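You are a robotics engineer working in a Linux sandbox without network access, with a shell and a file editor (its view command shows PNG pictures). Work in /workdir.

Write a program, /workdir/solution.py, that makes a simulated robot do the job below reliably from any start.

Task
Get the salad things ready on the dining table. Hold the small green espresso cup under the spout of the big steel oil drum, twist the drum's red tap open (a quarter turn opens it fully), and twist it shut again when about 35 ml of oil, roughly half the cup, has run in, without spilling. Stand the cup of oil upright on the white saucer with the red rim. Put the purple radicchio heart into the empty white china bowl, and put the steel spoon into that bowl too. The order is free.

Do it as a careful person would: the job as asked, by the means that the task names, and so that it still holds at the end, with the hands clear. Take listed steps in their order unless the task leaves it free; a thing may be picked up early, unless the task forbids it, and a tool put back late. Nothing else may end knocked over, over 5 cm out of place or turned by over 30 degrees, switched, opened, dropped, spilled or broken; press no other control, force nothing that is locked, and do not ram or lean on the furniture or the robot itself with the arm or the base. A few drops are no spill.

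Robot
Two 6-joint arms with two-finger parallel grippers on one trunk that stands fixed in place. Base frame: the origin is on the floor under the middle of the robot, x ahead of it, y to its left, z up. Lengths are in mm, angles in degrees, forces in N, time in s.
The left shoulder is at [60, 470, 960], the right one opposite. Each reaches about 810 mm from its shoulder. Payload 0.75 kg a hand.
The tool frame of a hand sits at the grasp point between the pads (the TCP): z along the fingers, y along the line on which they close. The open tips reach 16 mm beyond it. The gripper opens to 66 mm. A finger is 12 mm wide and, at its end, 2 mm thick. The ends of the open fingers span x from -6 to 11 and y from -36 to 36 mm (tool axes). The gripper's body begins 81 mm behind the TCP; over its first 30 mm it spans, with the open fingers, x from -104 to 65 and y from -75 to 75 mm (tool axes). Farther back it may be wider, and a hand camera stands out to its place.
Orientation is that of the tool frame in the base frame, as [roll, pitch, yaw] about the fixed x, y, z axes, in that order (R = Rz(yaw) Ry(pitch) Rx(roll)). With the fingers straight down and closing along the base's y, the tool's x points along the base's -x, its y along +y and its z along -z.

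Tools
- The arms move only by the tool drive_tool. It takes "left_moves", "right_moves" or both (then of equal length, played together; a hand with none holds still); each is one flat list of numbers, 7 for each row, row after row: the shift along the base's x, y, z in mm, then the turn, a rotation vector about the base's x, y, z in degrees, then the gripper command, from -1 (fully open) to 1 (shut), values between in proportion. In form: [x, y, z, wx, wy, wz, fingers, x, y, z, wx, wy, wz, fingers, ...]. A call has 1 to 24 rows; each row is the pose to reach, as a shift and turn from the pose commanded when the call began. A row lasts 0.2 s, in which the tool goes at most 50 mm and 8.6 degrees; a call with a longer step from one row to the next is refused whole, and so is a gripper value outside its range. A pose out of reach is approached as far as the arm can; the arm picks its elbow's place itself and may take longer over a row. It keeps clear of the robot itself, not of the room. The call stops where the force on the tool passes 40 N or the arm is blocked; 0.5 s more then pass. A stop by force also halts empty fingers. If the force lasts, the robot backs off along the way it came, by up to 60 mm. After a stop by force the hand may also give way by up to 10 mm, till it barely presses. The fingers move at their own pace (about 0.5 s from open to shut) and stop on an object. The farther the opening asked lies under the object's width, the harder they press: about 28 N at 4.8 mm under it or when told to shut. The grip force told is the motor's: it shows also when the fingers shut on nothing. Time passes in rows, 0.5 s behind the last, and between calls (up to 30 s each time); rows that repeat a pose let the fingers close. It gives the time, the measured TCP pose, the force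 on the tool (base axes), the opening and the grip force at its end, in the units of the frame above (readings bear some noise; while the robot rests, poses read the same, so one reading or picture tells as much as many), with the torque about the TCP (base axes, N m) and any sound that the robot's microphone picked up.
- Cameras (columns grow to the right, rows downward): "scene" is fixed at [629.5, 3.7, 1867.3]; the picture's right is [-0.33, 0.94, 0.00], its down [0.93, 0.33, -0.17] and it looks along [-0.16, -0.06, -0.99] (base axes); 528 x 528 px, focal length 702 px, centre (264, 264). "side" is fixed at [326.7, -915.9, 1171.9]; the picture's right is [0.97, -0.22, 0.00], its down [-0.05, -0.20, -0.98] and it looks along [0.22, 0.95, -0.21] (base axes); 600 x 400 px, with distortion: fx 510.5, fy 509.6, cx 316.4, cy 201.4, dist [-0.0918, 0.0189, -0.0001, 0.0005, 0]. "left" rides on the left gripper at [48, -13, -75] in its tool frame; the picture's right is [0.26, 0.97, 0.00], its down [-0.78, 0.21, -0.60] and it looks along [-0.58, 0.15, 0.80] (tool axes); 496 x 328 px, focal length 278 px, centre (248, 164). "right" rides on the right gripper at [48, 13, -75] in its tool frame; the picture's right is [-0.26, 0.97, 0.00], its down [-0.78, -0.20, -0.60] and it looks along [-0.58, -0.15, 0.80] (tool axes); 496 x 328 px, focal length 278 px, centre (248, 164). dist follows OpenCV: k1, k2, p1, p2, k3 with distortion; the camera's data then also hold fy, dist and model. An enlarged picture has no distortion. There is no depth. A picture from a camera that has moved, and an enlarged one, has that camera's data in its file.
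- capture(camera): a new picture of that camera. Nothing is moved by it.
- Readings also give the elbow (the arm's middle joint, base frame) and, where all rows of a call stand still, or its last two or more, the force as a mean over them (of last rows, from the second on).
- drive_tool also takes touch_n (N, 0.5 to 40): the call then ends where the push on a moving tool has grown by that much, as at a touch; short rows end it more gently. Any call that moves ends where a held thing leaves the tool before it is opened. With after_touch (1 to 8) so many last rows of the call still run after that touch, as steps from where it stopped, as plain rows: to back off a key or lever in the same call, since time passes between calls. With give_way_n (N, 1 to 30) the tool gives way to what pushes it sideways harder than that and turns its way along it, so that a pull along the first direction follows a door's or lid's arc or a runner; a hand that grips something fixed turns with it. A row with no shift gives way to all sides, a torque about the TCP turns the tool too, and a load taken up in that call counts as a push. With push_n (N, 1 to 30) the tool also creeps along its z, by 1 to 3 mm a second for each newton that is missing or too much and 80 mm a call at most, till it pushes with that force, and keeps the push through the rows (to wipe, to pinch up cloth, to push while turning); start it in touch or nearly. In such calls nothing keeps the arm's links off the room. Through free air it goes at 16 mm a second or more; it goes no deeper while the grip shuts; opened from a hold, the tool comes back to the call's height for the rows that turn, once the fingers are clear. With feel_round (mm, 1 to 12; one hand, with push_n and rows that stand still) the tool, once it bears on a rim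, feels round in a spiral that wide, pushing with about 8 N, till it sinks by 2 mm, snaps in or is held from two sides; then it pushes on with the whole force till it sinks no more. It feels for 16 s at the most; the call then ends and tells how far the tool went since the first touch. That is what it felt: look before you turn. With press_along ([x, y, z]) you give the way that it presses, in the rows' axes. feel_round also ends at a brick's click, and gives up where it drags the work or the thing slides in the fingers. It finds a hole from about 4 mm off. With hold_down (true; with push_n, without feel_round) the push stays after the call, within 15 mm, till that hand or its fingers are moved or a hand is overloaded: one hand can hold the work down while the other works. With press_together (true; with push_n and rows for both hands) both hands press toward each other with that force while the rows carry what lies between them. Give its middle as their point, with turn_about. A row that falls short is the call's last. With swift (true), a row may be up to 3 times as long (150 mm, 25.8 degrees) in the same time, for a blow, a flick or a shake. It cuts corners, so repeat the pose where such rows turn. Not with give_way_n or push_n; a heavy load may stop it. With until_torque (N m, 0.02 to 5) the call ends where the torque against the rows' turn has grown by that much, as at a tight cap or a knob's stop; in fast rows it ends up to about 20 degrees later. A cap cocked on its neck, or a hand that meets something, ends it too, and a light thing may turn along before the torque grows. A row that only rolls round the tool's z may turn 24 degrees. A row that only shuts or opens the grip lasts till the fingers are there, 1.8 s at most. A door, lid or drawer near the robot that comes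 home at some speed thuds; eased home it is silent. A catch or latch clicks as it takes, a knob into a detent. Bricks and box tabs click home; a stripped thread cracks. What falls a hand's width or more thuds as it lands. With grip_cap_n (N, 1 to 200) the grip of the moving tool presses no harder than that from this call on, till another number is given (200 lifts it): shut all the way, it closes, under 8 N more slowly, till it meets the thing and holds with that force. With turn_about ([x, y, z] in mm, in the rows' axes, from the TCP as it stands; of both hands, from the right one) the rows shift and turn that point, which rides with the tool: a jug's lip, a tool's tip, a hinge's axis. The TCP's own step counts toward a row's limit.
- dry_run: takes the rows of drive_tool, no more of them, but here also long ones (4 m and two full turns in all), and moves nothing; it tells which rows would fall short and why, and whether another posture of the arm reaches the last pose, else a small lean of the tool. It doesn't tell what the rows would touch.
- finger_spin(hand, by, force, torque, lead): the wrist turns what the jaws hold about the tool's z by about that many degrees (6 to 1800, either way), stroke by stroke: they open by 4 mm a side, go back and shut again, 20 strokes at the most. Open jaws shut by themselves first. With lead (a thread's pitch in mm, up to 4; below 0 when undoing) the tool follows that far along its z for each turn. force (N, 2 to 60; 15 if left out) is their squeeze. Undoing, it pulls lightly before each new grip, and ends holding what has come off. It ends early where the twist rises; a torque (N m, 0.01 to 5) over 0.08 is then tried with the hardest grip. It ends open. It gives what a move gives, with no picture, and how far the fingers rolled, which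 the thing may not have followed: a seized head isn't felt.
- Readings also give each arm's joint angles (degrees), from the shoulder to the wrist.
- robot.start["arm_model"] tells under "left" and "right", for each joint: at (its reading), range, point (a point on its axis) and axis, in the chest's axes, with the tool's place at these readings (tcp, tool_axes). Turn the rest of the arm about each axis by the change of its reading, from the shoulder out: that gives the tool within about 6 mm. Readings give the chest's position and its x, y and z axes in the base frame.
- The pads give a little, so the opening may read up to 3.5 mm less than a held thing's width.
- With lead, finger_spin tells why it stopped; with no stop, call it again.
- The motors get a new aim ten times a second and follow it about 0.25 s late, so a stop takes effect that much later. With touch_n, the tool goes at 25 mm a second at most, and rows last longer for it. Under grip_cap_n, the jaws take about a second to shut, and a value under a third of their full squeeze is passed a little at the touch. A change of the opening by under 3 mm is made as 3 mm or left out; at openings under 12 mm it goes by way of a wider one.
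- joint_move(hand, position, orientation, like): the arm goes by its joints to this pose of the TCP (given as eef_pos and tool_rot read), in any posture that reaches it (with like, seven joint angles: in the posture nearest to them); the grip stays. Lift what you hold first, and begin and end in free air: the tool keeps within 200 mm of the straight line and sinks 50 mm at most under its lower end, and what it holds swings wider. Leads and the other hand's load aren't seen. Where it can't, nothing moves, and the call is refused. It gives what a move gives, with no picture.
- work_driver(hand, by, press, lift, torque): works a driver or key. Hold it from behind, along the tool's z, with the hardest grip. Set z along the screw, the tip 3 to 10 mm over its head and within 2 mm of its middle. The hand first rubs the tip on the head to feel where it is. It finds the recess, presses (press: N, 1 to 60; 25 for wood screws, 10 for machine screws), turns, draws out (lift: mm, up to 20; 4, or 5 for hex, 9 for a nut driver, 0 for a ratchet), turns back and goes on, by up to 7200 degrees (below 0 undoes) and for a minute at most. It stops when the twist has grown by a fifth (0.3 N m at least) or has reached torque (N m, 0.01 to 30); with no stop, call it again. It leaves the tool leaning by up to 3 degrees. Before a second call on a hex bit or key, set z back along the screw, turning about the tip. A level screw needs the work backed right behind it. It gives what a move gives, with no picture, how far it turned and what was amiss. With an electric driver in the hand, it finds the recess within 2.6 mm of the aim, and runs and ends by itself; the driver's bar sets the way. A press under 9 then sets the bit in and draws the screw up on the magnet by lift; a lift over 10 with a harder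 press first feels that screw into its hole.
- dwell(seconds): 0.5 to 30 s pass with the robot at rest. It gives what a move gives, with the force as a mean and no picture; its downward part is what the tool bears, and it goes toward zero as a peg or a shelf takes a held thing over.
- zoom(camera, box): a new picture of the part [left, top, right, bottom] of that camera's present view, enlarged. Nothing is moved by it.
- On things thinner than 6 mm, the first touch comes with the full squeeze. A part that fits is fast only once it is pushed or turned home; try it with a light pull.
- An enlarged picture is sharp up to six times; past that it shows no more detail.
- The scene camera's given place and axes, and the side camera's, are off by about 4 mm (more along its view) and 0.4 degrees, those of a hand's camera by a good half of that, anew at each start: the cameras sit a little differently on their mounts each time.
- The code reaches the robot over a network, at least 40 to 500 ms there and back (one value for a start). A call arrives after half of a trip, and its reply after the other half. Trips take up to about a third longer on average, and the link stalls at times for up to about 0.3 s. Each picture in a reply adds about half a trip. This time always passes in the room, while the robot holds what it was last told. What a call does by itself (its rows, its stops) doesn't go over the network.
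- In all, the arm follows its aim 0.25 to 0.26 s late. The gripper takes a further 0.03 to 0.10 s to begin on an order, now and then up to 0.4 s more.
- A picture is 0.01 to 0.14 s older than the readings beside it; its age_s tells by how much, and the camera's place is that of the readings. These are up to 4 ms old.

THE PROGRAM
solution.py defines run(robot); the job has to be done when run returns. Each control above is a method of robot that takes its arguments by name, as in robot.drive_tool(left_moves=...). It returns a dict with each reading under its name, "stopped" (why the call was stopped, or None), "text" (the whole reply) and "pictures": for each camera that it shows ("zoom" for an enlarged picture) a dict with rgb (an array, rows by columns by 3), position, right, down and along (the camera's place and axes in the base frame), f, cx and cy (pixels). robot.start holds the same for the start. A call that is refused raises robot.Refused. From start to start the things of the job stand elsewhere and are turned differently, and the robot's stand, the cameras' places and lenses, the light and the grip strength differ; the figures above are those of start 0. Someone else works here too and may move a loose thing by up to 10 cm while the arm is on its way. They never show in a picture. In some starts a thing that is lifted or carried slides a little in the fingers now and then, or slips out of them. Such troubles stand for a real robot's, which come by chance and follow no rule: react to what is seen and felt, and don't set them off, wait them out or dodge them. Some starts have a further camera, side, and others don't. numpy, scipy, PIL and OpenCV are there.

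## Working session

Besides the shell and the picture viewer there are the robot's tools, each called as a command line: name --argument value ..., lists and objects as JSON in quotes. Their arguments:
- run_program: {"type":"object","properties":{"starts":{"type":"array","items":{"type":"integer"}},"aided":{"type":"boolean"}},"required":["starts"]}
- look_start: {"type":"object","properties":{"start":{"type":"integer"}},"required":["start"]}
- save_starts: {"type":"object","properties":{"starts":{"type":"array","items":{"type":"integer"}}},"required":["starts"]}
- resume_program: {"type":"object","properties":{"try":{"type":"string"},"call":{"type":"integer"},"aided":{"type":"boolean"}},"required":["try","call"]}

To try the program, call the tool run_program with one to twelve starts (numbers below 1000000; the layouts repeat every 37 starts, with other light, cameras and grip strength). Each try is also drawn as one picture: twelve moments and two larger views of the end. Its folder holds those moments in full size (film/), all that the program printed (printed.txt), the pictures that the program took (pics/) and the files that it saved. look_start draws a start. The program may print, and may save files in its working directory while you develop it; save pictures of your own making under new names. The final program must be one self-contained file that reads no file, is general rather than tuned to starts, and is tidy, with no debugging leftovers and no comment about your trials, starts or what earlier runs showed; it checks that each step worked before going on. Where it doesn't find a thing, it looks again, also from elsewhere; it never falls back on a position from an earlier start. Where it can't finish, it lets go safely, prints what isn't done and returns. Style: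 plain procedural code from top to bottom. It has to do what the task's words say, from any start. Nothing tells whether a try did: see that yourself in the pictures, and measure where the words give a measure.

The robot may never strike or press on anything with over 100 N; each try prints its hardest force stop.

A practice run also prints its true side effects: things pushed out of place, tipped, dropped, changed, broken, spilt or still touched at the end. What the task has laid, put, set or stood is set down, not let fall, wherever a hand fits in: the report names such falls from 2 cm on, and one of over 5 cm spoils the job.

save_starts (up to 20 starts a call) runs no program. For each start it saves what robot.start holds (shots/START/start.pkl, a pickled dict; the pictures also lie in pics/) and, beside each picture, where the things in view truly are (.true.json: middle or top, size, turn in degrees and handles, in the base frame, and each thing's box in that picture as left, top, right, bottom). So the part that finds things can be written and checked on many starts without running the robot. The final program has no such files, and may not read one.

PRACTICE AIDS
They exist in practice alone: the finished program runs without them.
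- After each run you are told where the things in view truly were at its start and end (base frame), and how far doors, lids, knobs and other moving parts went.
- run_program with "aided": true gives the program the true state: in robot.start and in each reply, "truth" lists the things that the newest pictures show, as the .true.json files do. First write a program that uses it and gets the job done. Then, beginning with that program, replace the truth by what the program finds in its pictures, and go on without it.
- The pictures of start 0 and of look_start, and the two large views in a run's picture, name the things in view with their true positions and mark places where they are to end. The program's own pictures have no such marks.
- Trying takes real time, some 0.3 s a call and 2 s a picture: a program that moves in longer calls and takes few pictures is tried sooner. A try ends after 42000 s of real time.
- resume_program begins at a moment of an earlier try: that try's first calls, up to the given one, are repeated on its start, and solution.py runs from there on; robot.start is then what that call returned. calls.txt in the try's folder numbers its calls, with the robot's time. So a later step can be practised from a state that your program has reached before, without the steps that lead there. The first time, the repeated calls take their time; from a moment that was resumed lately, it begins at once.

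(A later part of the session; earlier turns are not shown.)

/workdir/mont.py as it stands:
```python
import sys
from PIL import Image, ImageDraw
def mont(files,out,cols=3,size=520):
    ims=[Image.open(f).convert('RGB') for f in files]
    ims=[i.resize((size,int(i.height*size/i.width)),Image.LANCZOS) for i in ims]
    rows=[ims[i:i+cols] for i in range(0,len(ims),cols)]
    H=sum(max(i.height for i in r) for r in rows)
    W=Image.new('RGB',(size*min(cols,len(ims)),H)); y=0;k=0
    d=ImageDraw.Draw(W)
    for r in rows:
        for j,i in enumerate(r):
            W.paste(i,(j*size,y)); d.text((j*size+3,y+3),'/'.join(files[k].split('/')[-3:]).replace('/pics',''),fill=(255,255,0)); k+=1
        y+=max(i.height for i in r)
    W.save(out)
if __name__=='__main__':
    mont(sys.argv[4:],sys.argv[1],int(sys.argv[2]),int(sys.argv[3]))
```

View /workdir/runs/035_start58/film.png

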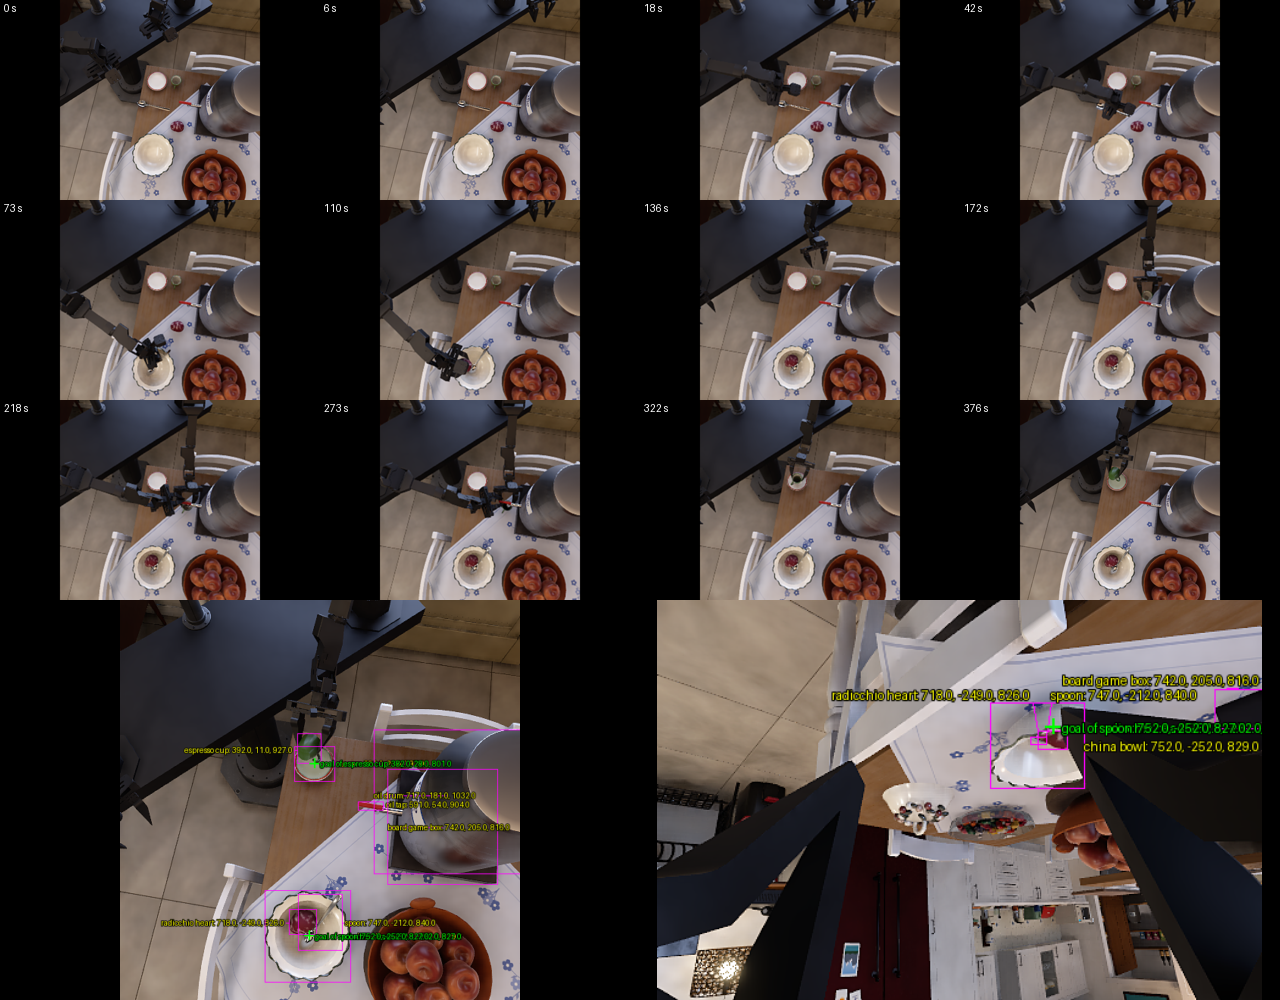

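```bash
cd /workdir && awk '/^\[(2[5-9]|3[0-9]) /' runs/035_start58/log.txt | grep -v STOPPED | cut -c1-200; echo ======; awk '/^\[(7[5-9]|8[0-9]|9[0-9]|10[0-9]) /' runs/035_start40/log.txt | cut -c1-190
```

```text
[25 32s]   r 3 at [494.3 -68.  808. ] [36. 87. -4.] err [-1.   0.4 -0.8] rot 0.2 gap 16.2 q [43. 59. 42. -0. 76.  3.] F [0. 2. 4.] sag [1.5 0.4] 
[26 35s] grip spoon True 6.0 bias [3.6 1.5 0.9]
[27 37s]   r 6 at [493.2 -71.3 861.6] [37. 88. -3.] err [-0.5 -1.4 -7.3] rot 0.7 gap 6.0 q [43. 56. 38. -0. 85.  3.] F [-3. -3. -9.] sag [1.5 0.4] 
[28 39s]   r 19 at [514.4 -83.  879. ] [29. 84. -4.] err [-176.   168.1  -56.4] rot 73.1 gap 6.0 q [41. 54. 39. -1. 82.  8.] F [-22. -19.  -5.] sag [1.5 0.4] STOP
[29 42s]   r 39 at [526.9 -92.3 881.9] [23. 82. -5.] err [-163.5  158.8  -53.5] rot 67.8 gap 6.0 q [40. 53. 40. -2. 80. 12.] F [-20. -17.  -4.] sag [1.5 0.4] STOP
[31 46s]   r 15 at [529.1 -89.3 916.2] [28. 79. -0.] err [ -1.2   0.5 -13.6] rot 1.3 gap 6.0 q [40. 50. 39. -2. 80. 12.] F [10.  8. -5.] sag [1.5 0.4] 
[33 50s]   r 15 at [ 687.3 -245.4  912.5] [ 2. 59. 37.] err [ -2.9   4.3 -10.4] rot 1.2 gap 1.6 q [ 23.  50.  44. -13.  57.  62.] F [21. 10.  4.] sag [1.5 0.4] 
[33 50s] ONE BY ONE
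[34 53s]   r 8 at [ 687.5 -247.5  924.1] [ 2. 58. 37.] err [ -2.9   3.6 -11.3] rot 1.0 gap 1.6 q [ 23.  49.  45. -13.  56.  63.] F [29. 13. -2.] sag [1.8 0.8] 
[35 53s] top bowl [ 751.7 -249.9  864.1    2.3] q1.00 true [ 755. -252.  864.  145.    0.] err [-3.3  2.1  0.1]
[36 55s]   r 6 at [ 668.5 -246.4  972.8] [ 2. 58. 37.] err [-2.3  1.6 -8.9] rot 0.9 gap 1.6 q [ 24.  44.  45. -12.  62.  62.] F [ -1.  -2. -10.] sag [1.8 0.8] 
[38 64s]   r 36 at [ 716.8 -234.9  939.4] [ 29.  46. -47.] err [-2.   2.1 -1.5] rot 0.5 gap 1.6 q [ 17.  48.  48.  12.  41. -64.] F [-0.  1.  5.] sag [1.6 0.8] 
[39 64s] top bowl [ 751.7 -249.9  864.1    2.3] q0.97 true [ 755. -252.  864.  145.    0.] err [-3.3  2.1  0.1]
======
[75 122s]   l 9 at [529.3 128.3 827.9] [-13.  33.   3.] err [ 0.7  0.9 -2. ] rot 0.3 gap 66.1 q [ 45.  38. 100.  68. -28. -50.] F [-12.   9.   5.] sag [1.2 0.7] 
[76 125s] grip cup True 52.1 bias [ -9.  -10.7  -2.6]
[77 127s]   l 8 at [530.3 129.9 854. ] [-13.  33.   2.] err [ 0.3  1.6 -3.5] rot 0.5 gap 52.1 q [ 44.  34. 100.  76. -27. -58.] F [ 5. -7. -9.] sag [1.4 0.6] 
[78 132s]   l 21 at [611.8 107.6 853.6] [-33.  33.   2.] err [-1.8 -0.4 -3.8] rot 0.4 gap 52.1 q [33. 43. 82.  3. -2. -5.] F [-18.  11.   2.] sag [1.5 0.7] 
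[79 134s]   l 7 at [612.4 107.7 845. ] [-33.  33.   2.] err [ 0.6  0.1 -0.6] rot 0.3 gap 52.1 q [33. 44. 82.  1. -3. -3.] F [-14.   8.   4.] sag [1.5 0.7] 
[80 136s]   l 5 at [613.3 108.  838.6] [-33.  33.   2.] err [ 1.5  0.4 -1. ] rot 0.1 gap 52.1 q [33. 45. 82.  2. -4. -5.] F [-0.  1.  5.] sag [1.5 0.7] 
[81 137s]   l 5 at [613.7 107.9 834.9] [-33.  33.   2.] err [1.9 0.3 1.3] rot 0.4 gap 52.1 q [33. 46. 82.  3. -5. -5.] F [ 2. -1.  4.] sag [1.5 0.7] 
[82 139s]   l 6 at [613.  107.3 828.3] [-33.  33.   2.] err [ 1.2 -0.3  0.7] rot 0.5 gap 52.1 q [33. 46. 82.  0. -6. -2.] F [ 4. -1.  4.] sag [1.5 0.7] 
[83 141s]   l 6 at [613.4 107.1 827.8] [-33.  32.   2.] err [ 1.6 -0.5  6.2] rot 0.7 gap 52.1 q [33. 47. 82.  0. -6. -2.] F [-10.   7.   9.] sag [1.5 0.7] 
[84 142s]   l 2 at [613.5 107.  827.8] [-33.  33.   2.] err [0.6 0.2 0.6] rot 0.1 gap 51.8 q [33. 47. 82.  0. -6. -3.] F [-8.  5.  4.] sag [1.5 0.7] 
[84 142s] touch True
[86 143s] top cup [624.9 114.5 816.    2.4] q0.57 true [620.6 101.  816.  115.    0. ] err [ 4.2 13.5 -0. ]
[88 147s]   l 7 at [586.9 124.4 892.9] [-33.  32.   2.] err [ 1.9 -0.7  4.3] rot 0.7 gap 65.8 q [33. 34. 92. -2. -4. -0.] F [ 15. -10.  -8.] sag [1.5 0.7] 
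[89 152s]   l 23 at [ 370.3  414.9 1072.3] [-10.  53.  -0.] err [ 0.1 -0.4 12.4] rot 2.3 gap 65.8 q [ 10. -31. 124.   0.  50.   0.] F [11. -4.  4.] sag [0.9 0.4] 
[91 153s] top lever [682.1  84.3 904.  225.1] q1.00 true [ 679.   71.  904. -135.    0.] err [ 3.1 13.3 -0. ]
[93 153s] top cup [623.8 114.8 816.    0.9] q0.98 true [620.6 101.  816.  115.    0. ] err [ 3.2 13.8  0. ]
[94 158s]   l 21 at [560.8 164.5 892.6] [-38.  30.   0.] err [ 0.2 -0.1  0.5] rot 0.3 gap 65.8 q [ 28.  28. 104. -35. -15.  29.] F [-13.   8.   4.] sag [1.5 0.4] 
[95 160s]   l 5 at [578.3 152.8 851.8] [-38.  30.  -0.] err [ 0.   2.2 -1.3] rot 0.3 gap 65.8 q [ 29.  36.  99. -30. -17.  24.] F [-12.   9.   6.] sag [1.4 0.5] 
[96 160s] near cup [611.6 107.5 816.5 114.    6.3   1.2] q1.02 true [620.6 101.  816.  115.    0. ] err [-9.   6.5  0.5]
[97 162s]   l 5 at [589.9 121.6 843.7] [-35.  34.   5.] err [-0.5 -0.2 -0.4] rot 0.3 gap 65.8 q [ 33.  40.  90. -24.  -6.  17.] F [-11.  13.   5.] sag [1.4 0.6] 
[98 162s] near cup [612.8 105.4 817.  114.    3.9   2.3] q0.96 true [620.6 101.  816.  115.    0. ] err [-7.8  4.4  1. ]
[99 164s]   l 8 at [610.9 106.  829. ] [-37.  34.   2.] err [-0.9  0.3 -2.1] rot 0.1 gap 65.8 q [ 32.  46.  81. -49.  -5.  44.] F [-10.   9.  10.] sag [1.4 0.6] 
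[100 167s] grip cup True 52.4 bias [-10.5 -10.2  -1.3]
[101 169s]   l 8 at [611.6 104.6 856.4] [-37.  34.   2.] err [-0.1 -1.2 -2.3] rot 0.4 gap 52.4 q [ 32.  43.  81. -83.  -4.  78.] F [ 11.  -8. -15.] sag [1.6 0.5] 
[103 175s]   l 23 at [613.1 108.  858.4] [-34.  34.   2.] err [ 1.  -0.6 -0.3] rot 0.3 gap 52.4 q [ 33.  43.  81. -83.  -0.  81.] F [-1.  1.  1.] sag [1.6 0.5] STOP
[104 179s]   l 15 at [612.4 108.8 884. ] [-32.  34.   3.] err [-0.7  0.8 -4.4] rot 0.5 gap 52.4 q [ 33.  40.  81. -14.   3.  12.] F [-2.  3. -9.] sag [1.8 0.8] 
[105 181s]   l 6 at [614.9 110.6 862.5] [-33.  34.   2.] err [2.8 2.  3.8] rot 0.5 gap 52.4 q [33. 42. 81. -9.  0.  7.] F [ 3. -5.  4.] sag [1.6 0.5] 
[106 183s]   l 7 at [614.6 111.  854. ] [-33.  34.   2.] err [-0.3  0.4 -0.5] rot 0.2 gap 52.4 q [33. 43. 81. -7. -0.  6.] F [ 2. -2.  5.] sag [1.6 0.5] 
[107 185s]   l 6 at [614.9 110.4 849. ] [-33.  34.   2.] err [ 0.  -0.2  0.5] rot 0.2 gap 52.4 q [33. 44. 82. -2. -1.  0.] F [ 5. -4.  5.] sag [1.6 0.5] 
[108 186s]   l 6 at [614.2 111.1 841.7] [-33.  34.   2.] err [-0.7  0.5 -0.8] rot 0.4 gap 52.4 q [33. 45. 81.  2. -2. -3.] F [-16.  10.   6.] sag [1.6 0.5] 
[109 188s]   l 5 at [614.6 111.  835.9] [-33.  34.   2.] err [-0.3  0.4 -0.6] rot 0.3 gap 52.4 q [33. 45. 81.  5. -2. -7.] F [-14.   8.   4.] sag [1.6 0.5] 
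```

```bash
cd /workdir && awk '/^\[(2[5-9]|3[0-9]|4[0-9]|5[0-2]) /' runs/035_start76/log.txt | grep -v STOPPED | cut -c1-260; ls runs/035_start76/o0[3-9]*
```

```text
[25 32s]   r 3 at [506.1 -92.3 807.8] [32. 89. 13.] err [-0.5  0.6  0. ] rot 0.3 gap 16.1 q [40. 59. 42. -0. 78. 21.] F [ 7.  6. -4.] sag [1.4 0.4] 
[26 35s] grip spoon True 0.0 bias [ 0.7  4.2 -0.7]
[27 37s]   r 6 at [504.9 -93.2 859.6] [76. 90. 56.] err [-0.6 -0.7 -7.7] rot 0.9 gap 0.0 q [40. 56. 37.  0. 86. 21.] F [ 3.  3. -9.] sag [1.4 0.4] 
[28 42s]   r 19 at [ 690.1 -193.8  932.7] [ 34.  51. -20.] err [-1.2  0.4 -3.5] rot 0.7 gap 0.0 q [ 21.  49.  46.  11.  47. -38.] F [-7. -3.  3.] sag [1.4 0.2] 
[29 42s] top bowl [ 700.6 -217.   864.    -1.2] q1.00 true [ 700. -219.  864.  135.    0.] err [0.6 2.  0. ]
[30 45s]   r 10 at [ 716.2 -179.2  873. ] [ 34.  50. -20.] err [ 0.8 -1.2 -3.3] rot 0.2 gap 0.0 q [ 22.  62.  32.  11.  47. -37.] F [-17.  -7.   1.] sag [1.4 0.2] 
[31 47s]   r 7 at [ 715.2 -179.9  859.5] [ 34.  51. -20.] err [-1.  -0.7 -5.5] rot 0.7 gap 0.0 q [ 22.  63.  32.  11.  47. -37.] F [-12.  -5.   4.] sag [1.4 0.2] 
[32 49s]   r 3 at [ 715.2 -180.6  852.6] [ 34.  51. -20.] err [-1.  -1.4 -6.4] rot 0.7 gap 0.0 q [ 22.  63.  34.  11.  45. -37.] F [24. 11. -3.] sag [1.4 0.2] 
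[33 50s]   r 3 at [ 715.8 -179.6  850.4] [ 34.  50. -20.] err [-0.4 -0.4 -2.6] rot 0.3 gap 0.0 q [ 22.  63.  34.  11.  44. -38.] F [28. 11. -2.] sag [1.4 0.2] 
[33 50s] touch False
[35 54s]   r 8 at [ 691.4 -195.4  922.4] [ 35.  51. -20.] err [-0.2  0.1 -8.4] rot 0.7 gap 34.1 q [ 21.  50.  46.  12.  46. -38.] F [30. 12. -2.] sag [1.4 0.2] 
[36 59s]   r 24 at [ 369.1 -415.5 1067.4] [10. 54. -0.] err [-1.1 -0.2  7.5] rot 1.3 gap 34.1 q [ 10. -31. 125.  -0.  50.   0.] F [12.  3.  3.] sag [0.9 0.2] 
[38 60s] top bowl [ 697.9 -218.2  864.1    2.5] q0.93 true [ 700. -219.  864.  135.    0.] err [-2.1  0.8  0.1]
[39 60s] bowlfit [ 709.4 -185.9  840.1   61.   -31.8   14.8] q0.43
[39 60s] in bowl spoon False None {'name': 'spoon', 'centre': [718.0, -180.0, 846.0], 'size': [189.0, 39.0, 18.0], 'yaw': -109.0, 'tilt': 109, 'foot_top_z': [784.0, 909.0], 'handles': [[726.0, -158.0, 859.0]]}
[41 60s] top spoon [ 594.4 -204.1  799.   273.1] q0.59 true [ 718. -180.  846. -109.  109.] err [-123.6  -24.1  -47. ]
[42 60s] top spoon [560.3 163.4 799.   97.3] q0.58 true [ 718. -180.  846. -109.  109.] err [-157.7  343.4  -47. ]
[42 60s] top spoon [577.3  25.3 799.   85.9] q0.44 true [ 718. -180.  846. -109.  109.] err [-140.7  205.3  -47. ]
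[43 60s] top spoon [573.1  27.5 799.   97.3] q0.46 true [ 718. -180.  846. -109.  109.] err [-144.9  207.5  -47. ]
[44 78s]   r 16 at [ 364.7 -166.7 1011.2] [ 26.  90. -18.] err [ 0.6 -0.8  1.2] rot 0.3 gap 34.1 q [45. 14. 81. -0. 85.  0.] F [-11. -13.  -6.] sag [1.4 0.5] 
[46 84s]   r 16 at [ 368.  -415.3 1068.4] [10. 54.  0.] err [-2.2  0.   8.5] rot 1.3 gap 34.1 q [ 10. -31. 125.   0.  50.  -0.] F [10. -0.  4.] sag [0.9 0.3] 
[48 85s] top spoon [ 546.  -280.3  799.   133. ] q0.52 true [ 718. -180.  846. -109.  109.] err [-172.  -100.3  -47. ]
[50 94s]   r 26 at [ 482.4 -194.3  971.6] [122.  80. 178.] err [0.9 0.5 1.7] rot 0.3 gap 34.1 q [29. 31. 62. 10. 87. 85.] F [-19. -11.  -5.] sag [1.5 0.3] 
[51 96s]   r 5 at [ 479.5 -192.2  926. ] [122.  80. 178.] err [ 0.2 -0.8  0.9] rot 0.4 gap 65.7 q [30. 32. 70. 10. 79. 84.] F [2. 1. 5.] sag [1.3 0.5] 
[52 96s] near spoon [ 529.2 -247.9  799.   306.9   -0.    -0. ] q0.56 true [ 718. -180.  846. -109.  109.] err [-188.8  -67.9  -47. ]
runs/035_start76/o041_02_topspoon.png
runs/035_start76/o042_03_topspoon.png
runs/035_start76/o043_04_topspoon.png
runs/035_start76/o048_05_topspoon.png
runs/035_start76/o052_06_spoon.png
runs/035_start76/o078_07_topspoon.png
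runs/035_start76/o079_08_topspoon.png
runs/035_start76/o080_09_topspoon.png
runs/035_start76/o085_10_topspoon.png
runs/035_start76/o089_11_spoon.png
runs/035_start76/o095_12_topspoon.png
runs/035_start76/o097_13_topspoon.png
runs/035_start76/o098_14_topspoon.png
```

```bash
cd /workdir
ls runs/035_start40/o0[89]* ; grep -n "top cup" runs/035_start40/log.txt | cut -c1-100; python mont.py /tmp/m.png 4 380 runs/035_start40/o086*png runs/035_start40/o1[1-4]*topcup.png runs/035_start76/o048_05_topspoon.png runs/035_start76/o052_06_spoon.png runs/035_start76/o089_11_spoon.png $(ls runs/035_start76/pics/04[3-6]_zoom.png | tail -1); ls runs/035_start76/pics | tr '\n' ' ' | cut -c1-900
```

```text
runs/035_start40/o086_06_topcup.png
runs/035_start40/o096_07_cup.png
runs/035_start40/o098_08_cup.png
5:[12 4s] top cup [540.7 138.6 816.   -1. ] q0.98 true [538.8 126.2 816.  135.    0. ] err [ 2.  12.
34:[43 64s] top cup [540.9 138.5 816.   -0.9] q0.98 true [538.8 126.2 816.  135.    0. ] err [ 2.1 1
58:[68 109s] top cup [540.9 138.5 816.1  -0.7] q0.98 true [538.8 126.2 816.  135.    0. ] err [ 2.1 
75:[86 143s] top cup [624.9 114.5 816.    2.4] q0.57 true [620.6 101.  816.  115.    0. ] err [ 4.2 
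79:[93 153s] top cup [623.8 114.8 816.    0.9] q0.98 true [620.6 101.  816.  115.    0. ] err [ 3.2 
100:[115 196s] top cup [630.9 117.3 816.    2.3] q0.41 true [627.  104.2 816.  117.    1. ] err [ 3.
104:[122 206s] top cup [629.7 117.5 816.    0.6] q0.98 true [627.  104.2 816.  117.    1. ] err [ 2.
122:[140 242s] top cup [631.  111.4 816.    0.1] q0.02 true [622.3  98.9 816.  113.    1. ] err [ 8.
126:[147 251s] top cup [626.1 112.5 816.    0.8] q0.98 true [622.3  98.9 816.  113.    1. ] err [ 3.
145:[168 296s] top cup [629.1 115.9 816.   -1.1] q0.13 true [623.5 102.  816.  114.    1. ] err [ 5.
149:[175 305s] top cup [627.3 115.7 816.    1.5] q0.98 true [623.5 102.  816.  114.    1. ] err [ 3.
168:[194 341s] top cup [629.3 115.4 816.    3. ] q0.39 true [625.5 103.  816.  114.    1. ] err [ 3.
173:[202 351s] top cup [628.4 116.1 816.    0.7] q0.98 true [625.5 103.  816.  114.    1. ] err [ 2.
184:[214 377s] top cup [438.1  60.6 848.2   1.5] q0.74 true [432.9  50.2 854.  100.    1. ] err [ 5.
196:[227 398s] top cup [438.6  61.3 824.3   0.8] q0.96 true [434.7  48.1 824.   99.    0. ] err [ 3.
200:[230 398s] top cup [439.   61.1 824.1   0.5] q0.97 true [434.7  48.1 824.   99.    0. ] err [ 4.
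000_left.json 000_left.png 000_right.json 000_right.png 000_scene.json 000_scene.png 000_side.json 000_side.png 003_scene.json 003_scene.png 004_zoom.json 004_zoom.png 005_scene.json 005_scene.png 006_zoom.json 006_zoom.png 007_scene.json 007_scene.png 008_zoom.json 008_zoom.png 009_scene.json 009_scene.png 010_zoom.json 010_zoom.png 011_scene.json 011_scene.png 012_zoom.json 012_zoom.png 013_scene.json 013_scene.png 014_zoom.json 014_zoom.png 015_zoom.json 015_zoom.png 019_right.json 019_right.png 034_zoom.json 034_zoom.png 046_zoom.json 046_zoom.png 047_zoom.json 047_zoom.png 048_scene.json 048_scene.png 049_zoom.json 049_zoom.png 050_zoom.json 050_zoom.png 052_zoom.json 052_zoom.png 055_right.json 055_right.png 059_zoom.json 059_zoom.png 064_right.json 064_right.png 082_zoom.json 082_zoom.png 094_zoom.json 094_zoom.png 095_zoom.json 095_zoom.png 096_scene.json 096_scene.png 097_zoom.j
```

View /tmp/m.png

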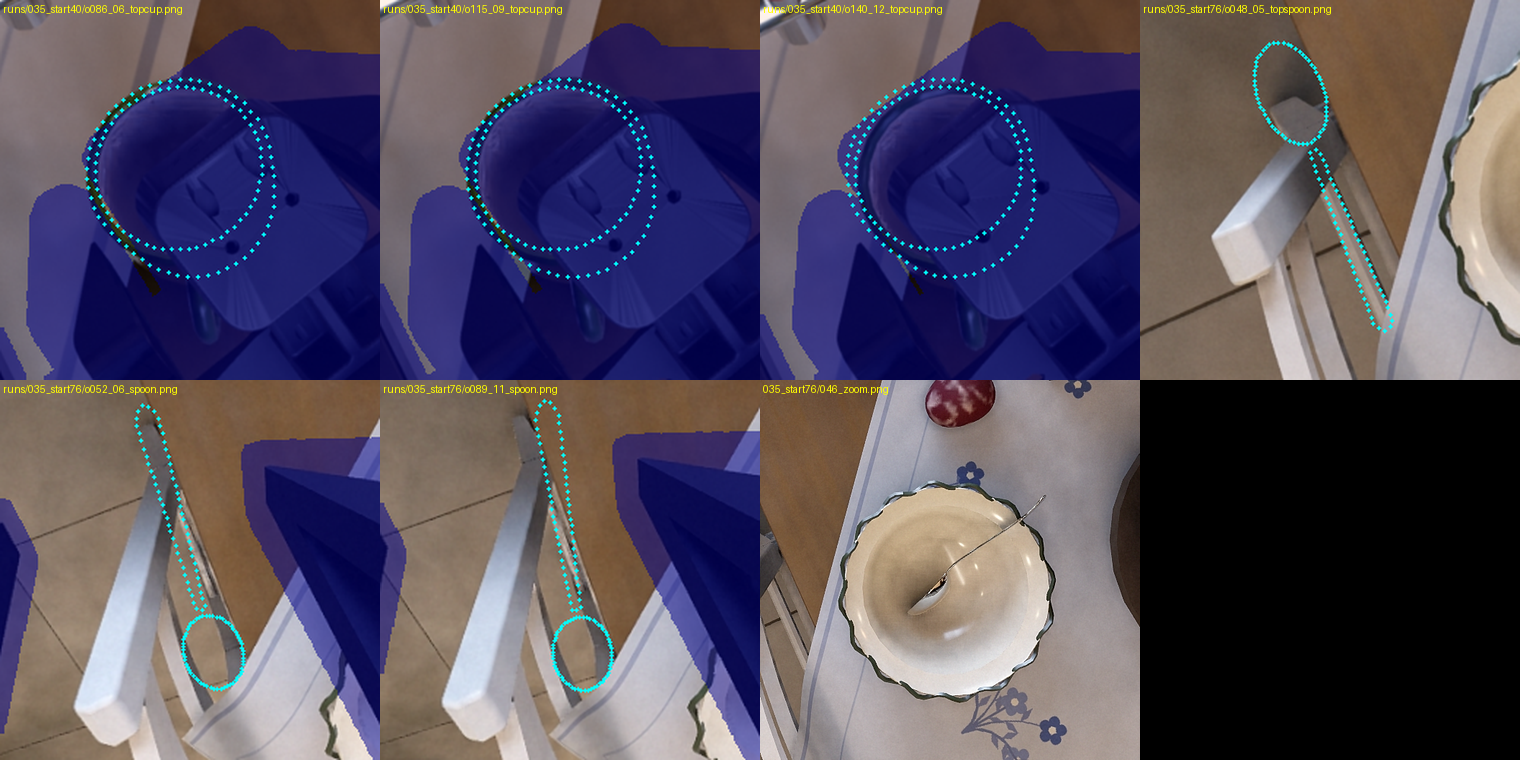

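```bash
cd /workdir && ls && wc -l src/*.py && cat src/a_motion.py
```

```text
brief.sh
core.py
dev.py
e8.py
g1.py
geo.py
kk.py
lay.py
m1.py
mk.sh
mont.py
moved.py
o2.py
oil_cache.pkl
old
pics
runs
shots
solution.py
src
start0
summ.py
t3.py
t5.py
t6.py
t7.py
t8.py
t9.py
tb.py
tc.py
tc2.py
tc3.py
tcup.py
tcup2.py
tj.py
tk.py
tl.py
tl2.py
tl3.py
tn.py
to.py
to2.py
to3.py
to4.py
tp.py
tp2.py
tp3.py
tp4.py
tq.py
tr1.py
tr2.py
tr3.py
tr4.py
tr5.py
tr6.py
tr7.py
ts.py
tsp.py
tsp2.py
tturn.py
tv.py
vis.py
wrap.py
  318 src/a_motion.py
  255 src/b_vision.py
  113 src/c_plan.py
  247 src/d_handle.py
  366 src/e_oil.py
   43 src/f_run.py
 1342 total
"""Put the radicchio and the spoon into the bowl, fill the cup at the oil tap and stand it on the saucer.

Lengths are in mm and angles in degrees. A thing's pose is [x, y, z, yaw, tilt about x, tilt about y].
"""
import cv2
import numpy as np
from scipy.optimize import differential_evolution, least_squares
from scipy.signal import fftconvolve
from scipy.spatial.transform import Rotation

UP = np.array([0.0, 0.0, 1.0])
TABLE = 790.0
SHOULDER = {"left": np.array([60.0, 470.0, 960.0]), "right": np.array([60.0, -470.0, 960.0])}
MIRROR = {"left": -1.0, "right": 1.0}
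UPPER_ARM, FOREARM, WRIST, ELBOW_KINK = 305.85, 300.0, 199.7, 11.23
DEAD_BAND = np.array([0.11, 1.15, 0.0, 0.3, 0.2, 0.14, 0.2])
USUAL_SAG = np.array([0.0, 1.5, 0.0, 0.45, 0.0, 0.1, 0.0])
SAG_SPREAD = np.array([0.1, 0.6, 0.0, 0.3, 0.0, 0.2, 0.0])
PARKED = np.array([10.0, -30.0, 0.0, 125.0, 0.0, 50.0, 0.0])
JOINT_LIMITS = np.array([174.0, 69.8, 0.0, 177.0, 174.0, 104.0, 174.0])
WIDE = 66.0
NOTHING = np.zeros((0, 3))

arms = {}
things = {}


class Unfinished(Exception):
    """A step that could not be done."""


# Geometry

def unit(v):
    v = np.asarray(v, float)
    return v / np.maximum(np.linalg.norm(v, axis=-1, keepdims=True), 1e-9)


def length(v):
    return np.linalg.norm(v, axis=-1)


def dot(a, b):
    return np.sum(a * b, axis=-1)


def turn(rotation_vector):
    return Rotation.from_rotvec(rotation_vector, degrees=True).as_matrix()


def turn_of(matrix):
    return Rotation.from_matrix(matrix).as_rotvec(degrees=True)


def euler(order, *angles):
    angles = np.stack(np.broadcast_arrays(*angles), -1).astype(float)
    matrices = Rotation.from_euler(order, angles.reshape(-1, len(order)), degrees=True).as_matrix()
    return matrices.reshape(angles.shape[:-1] + (3, 3))


def level(heading):
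    h = np.radians(heading)
    return np.stack([np.cos(h), np.sin(h), np.zeros_like(h)], -1)


def heading_of(v):
    return np.degrees(np.arctan2(v[..., 1], v[..., 0]))


def wrap(angle):
    return (angle + 180.0) % 360.0 - 180.0


def grid(*values):
    return np.stack(np.meshgrid(*values, indexing="ij"), -1).reshape(-1, len(values)).astype(float)


def ring(radius, z, count=36):
    return radius * level(np.arange(count) * 360.0 / count) + z * UP


def axes_of(x):
    return turn([x[4], x[5], 0]) @ turn([0, 0, x[3]])


def placed(points, x):
    return np.asarray(points, float) @ axes_of(x).T + x[:3]


def local(points, x):
    return (points - x[:3]) @ axes_of(x)


def upright(point, yaw=0.0):
    return np.r_[point, yaw, 0.0, 0.0]


def spread(points, origin, axes):
    return origin[..., None, :] + points @ np.swapaxes(axes, -1, -2)


def tool_axes(heading, dip, roll=0.0):
    """Tool frames whose fingers point along a heading and dip below level; at roll 0 the camera is underneath."""
    return euler("ZYZ", heading, 90.0 + np.asarray(dip), roll)


# Arms

def arm_pose(hand, q):
    q = np.moveaxis(q, -1, 0)
    side = MIRROR[hand]
    upper, fore = (euler("ZY", side * q[0], q[1] + bend) for bend in (ELBOW_KINK, q[3]))
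    axes = fore @ euler("ZYZ", side * q[4], q[5], side * q[6])
    return SHOULDER[hand] + UPPER_ARM * upper[..., 2] + FOREARM * fore[..., 2] + WRIST * axes[..., 2], axes


def reach_with(hand, point, wrist, hand_length=WRIST):
    """Joint angles that put the tool on a point with the given wrist angles; too far away leaves the elbow straight."""
    side, to = MIRROR[hand], point - SHOULDER[hand]
    x, y, z = np.moveaxis(FOREARM * UP + hand_length * euler("ZY", side * wrist[..., 0], wrist[..., 1])[..., 2], -1, 0)
    out, link = np.sqrt(np.maximum(length(to[..., :2]) ** 2 - y ** 2, 1.0)), np.hypot(x, z)
    bend = np.arccos(np.clip((out ** 2 + to[..., 2] ** 2 - UPPER_ARM ** 2 - link ** 2) / (2 * UPPER_ARM * link), -1, 1))
    lean = np.arctan2(out, to[..., 2]) - np.arctan2(link * np.sin(bend), UPPER_ARM + link * np.cos(bend))
    upper = np.stack([side * (heading_of(to) - np.degrees(np.arctan2(y, out))), np.degrees(lean) - ELBOW_KINK, 0 * lean,
                      np.degrees(bend - np.arctan2(x, z)) + ELBOW_KINK], -1)
    return np.concatenate([upper, np.broadcast_to(wrist, upper.shape[:-1] + (3,))], -1)


def wrist_angles(hand, inner, twist):
    """With a twist of the forearm: the wrist angles nearest to a tool frame in the forearm's, and how far they miss."""
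    inner = euler("Z", -MIRROR[hand] * twist) @ inner
    pitch, roll = np.arctan2(inner[..., 0, 2], inner[..., 2, 2]), np.arctan2(inner[..., 1, 0], inner[..., 1, 1])
    return np.stack([twist, np.degrees(pitch), MIRROR[hand] * np.degrees(roll)], -1), np.degrees(np.abs(inner[..., 1, 2]))


def arm_joints(hand, tcp, axes):
    """Joint angles for tool poses, with the wrist wound up as little as may be."""
    q = reach_with(hand, tcp - WRIST * axes[..., 2], np.zeros(3), 0.0)
    inner = np.swapaxes(arm_pose(hand, q)[1], -1, -2) @ axes
    twist = MIRROR[hand] * heading_of(inner[..., 2])
    one, other = (wrist_angles(hand, inner, wrap(twist + by))[0] for by in (0.0, 180.0))
    q[..., 4:] = np.where(np.abs(one[..., :1]) + np.abs(one[..., 2:]) > 180, other, one)
    return q


def nearest_joints(hand, tcp, axes, like):
    """Joint angles for a tool pose near like; the orientation gives a little rather than spin a straight wrist."""
    inner = arm_pose(hand, arm_joints(hand, tcp, axes) * [1, 1, 1, 1, 0, 0, 0])[1].T @ axes
    wrists, miss = wrist_angles(hand, inner, np.arange(-172.0, 172.1, 0.25))
    twist, pitch, roll = wrists.T
    roll = like[4] + like[6] - twist + wrap(twist + roll - like[4] - like[6])
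    cost = (miss ** 2 + np.maximum(np.abs(roll) - 172, 0) ** 2 + (0.012 * twist) ** 2 + (0.012 * roll) ** 2
            + ((twist - like[4]) * (0.015 + 0.1 * np.abs(np.sin(np.radians(pitch))))) ** 2)
    return reach_with(hand, tcp, np.c_[twist, pitch, roll.clip(-172, 172)][cost.argmin()])


def joint_room(q):
    """Degrees left before the nearest joint limit; the elbow's is where the arm is nearly straight."""
    q = np.moveaxis(q, -1, 0)
    return np.min([69.5 - q[1], (q[3] - 24) / 2.5, (170 - np.abs(q[4])) / 3, (100 - np.abs(q[5])) / 3,
                   (170 - np.abs(q[6])) / 3], 0)


def take_readings(reply):
    for hand, arm in arms.items():
        arm["tcp"] = np.array(reply[hand + "_eef_pos"], float)
        arm["axes"] = Rotation.from_euler("xyz", reply[hand + "_tool_rot"], degrees=True).as_matrix()
        arm["joints"] = np.array(reply[hand + "_joint angles"], float)
        arm["gap"] = reply[hand + "_finger_gap"]


def pose(hand):
    return arms[hand]["tcp"], arms[hand]["axes"]


def short_steps(hand, before, aim):
    """Joint angles on the way to an aim, no farther apart than a row can go."""
    (a, from_axes), (b, to_axes) = arm_pose(hand, before), arm_pose(hand, aim)
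    if length(b - a) < 46 and length(turn_of(to_axes @ from_axes.T)) < 7.3 and np.abs(aim - before).max() < 14:
        return [aim]
    middle = (before + aim) / 2
    return short_steps(hand, before, middle) + short_steps(hand, middle, aim)


def swing_to(robot, hand, q):
    """Let the robot itself go to joint angles; this also settles what it takes to be its commanded pose."""
    tcp, axes = arm_pose(hand, q)
    orientation = Rotation.from_matrix(axes).as_euler("xyz", degrees=True)
    try:
        reply = robot.joint_move(hand=hand, position=tcp.tolist(), orientation=orientation.tolist(), like=q.tolist())
    except robot.Refused:
        return
    take_readings(reply)
    arms[hand]["aim"] = arms[hand]["joints"] - arms[hand]["sag"] if reply["stopped"] else q


def drive(robot, hand, aims, widths=None, **options):
    """Command joint angles and finger openings, one set a row, in as few calls as may be; false when cut short."""
    arm = arms[hand]
    aims = np.clip(aims, -JOINT_LIMITS, JOINT_LIMITS)
    widths = np.broadcast_to(arm["width"] if widths is None else widths, len(aims))
    steps = [(q, width) for before, aim, width in zip([arm["aim"], *aims], aims, widths)
             for q in short_steps(hand, before, aim)]
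    while steps:
        tcp, axes = arm_pose(hand, arm["aim"])
        rows = []
        while steps and len(rows) < 24 and (not rows or length(rows[-1][3:6]) < 70):
            aim, width = steps.pop(0)
            row_tcp, row_axes = arm_pose(hand, aim)
            rows.append(np.r_[row_tcp - tcp, turn_of(row_axes @ axes.T), np.clip(1 - 2 * width / WIDE, -1, 1)])
        reply = robot.drive_tool(**{hand + "_moves": np.ravel(rows).tolist()}, **options)
        take_readings(reply)
        arm.update(aim=aim, width=width)
        astray = "out of reach" in reply["text"] or np.abs(aim - arm["joints"]).max() > 60
        if reply["stopped"] or astray:
            arm["aim"] = arm["joints"] - arm["sag"]
            if "left the tool" in (reply["stopped"] or ""):
                arm["load"] = NOTHING
            if not reply["stopped"]:
                swing_to(robot, hand, arm["aim"])
            return False
    return True


def follow(robot, hand, path, widths=None, free=True):
    """Go through joint angles, leading each joint by its friction and its sag; the sag is learnt in free air."""
    arm = arms[hand]
    first = last = arm["joints"]
    lead = np.clip(arm["aim"] + arm["sag"] - first, -DEAD_BAND, DEAD_BAND)
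    aims = []
    for q in path:
        lead = np.clip(lead + 25 * (q - last), -DEAD_BAND, DEAD_BAND)
        aims.append(q + lead - arm["sag"])
        last = q
    if not drive(robot, hand, aims, widths):
        return False
    if free:
        behind = arm["aim"] - arm["joints"]
        sliding = (np.abs(lead) == DEAD_BAND) & ((arm["joints"] - first) * np.sign(lead) > 0.1)
        lead = np.where(sliding, lead, np.clip(behind + arm["sag"], -DEAD_BAND, DEAD_BAND))
        arm["sag"] = np.clip(0.4 * arm["sag"] + 0.6 * (lead - behind), USUAL_SAG - SAG_SPREAD, USUAL_SAG + SAG_SPREAD)
    return True


def eased(count):
    t = np.arange(1, count + 2)[:, None].clip(max=count) / count
    return t * t * (3 - 2 * t)


def line(hand, tcp, axes, step):
    """Joint angles along a straight line towards a tool pose, at most step mm apart, as far as the arm reaches."""
    start, start_axes = pose(hand)
    first = arms[hand]["joints"]
    stops = np.linspace(tcp, start, 60)
    ends = arm_joints(hand, stops, axes)
    tcp = stops[np.argmax((ends[:, 1] < 70.0) & (ends[:, 3] > 22))]
    change = nearest_joints(hand, tcp, axes, first) - first
    swing = max(length(turn_of(axes @ start_axes.T)), abs(change[4]) / 3)
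    t = eased(int(1.5 * max(length(tcp - start) / step, swing / min(6.0, step / 2.5))) + 2)
    return reach_with(hand, start + t * (tcp - start), (first + t * change)[:, 4:])


def one_by_one(robot, hand, q):
    """Go some way towards joint angles with shoulder and elbow in turn, the one that lifts the hand first."""
    arm = arms[hand]
    change = (q - arm["joints"]) * min(1.0, 14.0 / max(np.abs(q - arm["joints"])[[1, 3]].max(), 1.0))
    lifting = np.eye(7)[1 if change[1] < change[3] else 3]
    for part in (change * lifting, change * (1 - lifting)):
        drive(robot, hand, [arm["joints"] - arm["sag"]])
        follow(robot, hand, arm["joints"] + eased(14) * part, free=False)


def persist(robot, hand, plan, width=None, free=True):
    """Follow a path that is planned for a pace, the fingers keeping step if a new opening is given.

    Joint friction reads as a force, most of all when shoulder and elbow of a stretched arm move together. So a
    move that is stopped is tried again more slowly, and then with one of these joints at a time.
    """
    arm = arms[hand]
    for pace in (1.0, 0.4, 0.3, 0.3):
        path = plan(pace)
        widths = None if width is None else arm["width"] + eased(len(path) - 1)[:, 0] * (width - arm["width"])
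        if follow(robot, hand, path, widths, free):
            return True
        if pace < 1.0 and min(arm["joints"][3], path[-1][3]) < 45:
            one_by_one(robot, hand, path[-1])
    return False


def move(robot, hand, tcp, axes=None, step=25.0, width=None, free=True):
    axes = arms[hand]["axes"] if axes is None else axes
    return persist(robot, hand, lambda pace: line(hand, tcp, axes, step * pace), width, free)


def trim_height(robot, hand, z):
    """Set the tool's height with the elbow alone, which has far less friction than the shoulder."""
    arm, elbow = arms[hand], np.eye(7)[3]
    for _ in range(4):
        if abs(z - arm["tcp"][2]) < 1.3:
            return
        rise = arm_pose(hand, arm["joints"] + elbow)[0][2] - arm["tcp"][2]
        follow(robot, hand, [arm["joints"] + elbow * (z - arm["tcp"][2]) / rise] * 2)


def swivel(robot, hand, q, offsets, width=None):
    """Swing the arm from q about its base alone, which keeps its height, through offsets to its left, one a row.

    Gives the offset that the tool has reached.
    """
    out = arm_pose(hand, q)[0] - SHOULDER[hand]
    per_degree = np.radians(length(out[:2]))
    drive(robot, hand, q - arms[hand]["sag"] + np.outer(offsets, np.eye(7)[0]) * MIRROR[hand] / per_degree, width)
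    return (heading_of(arms[hand]["tcp"] - SHOULDER[hand]) - heading_of(out)) * per_degree


def set_fingers(robot, hand, width, rows=4, **options):
    drive(robot, hand, [arms[hand]["aim"]] * rows, width, **options)
    return arms[hand]["gap"]
```

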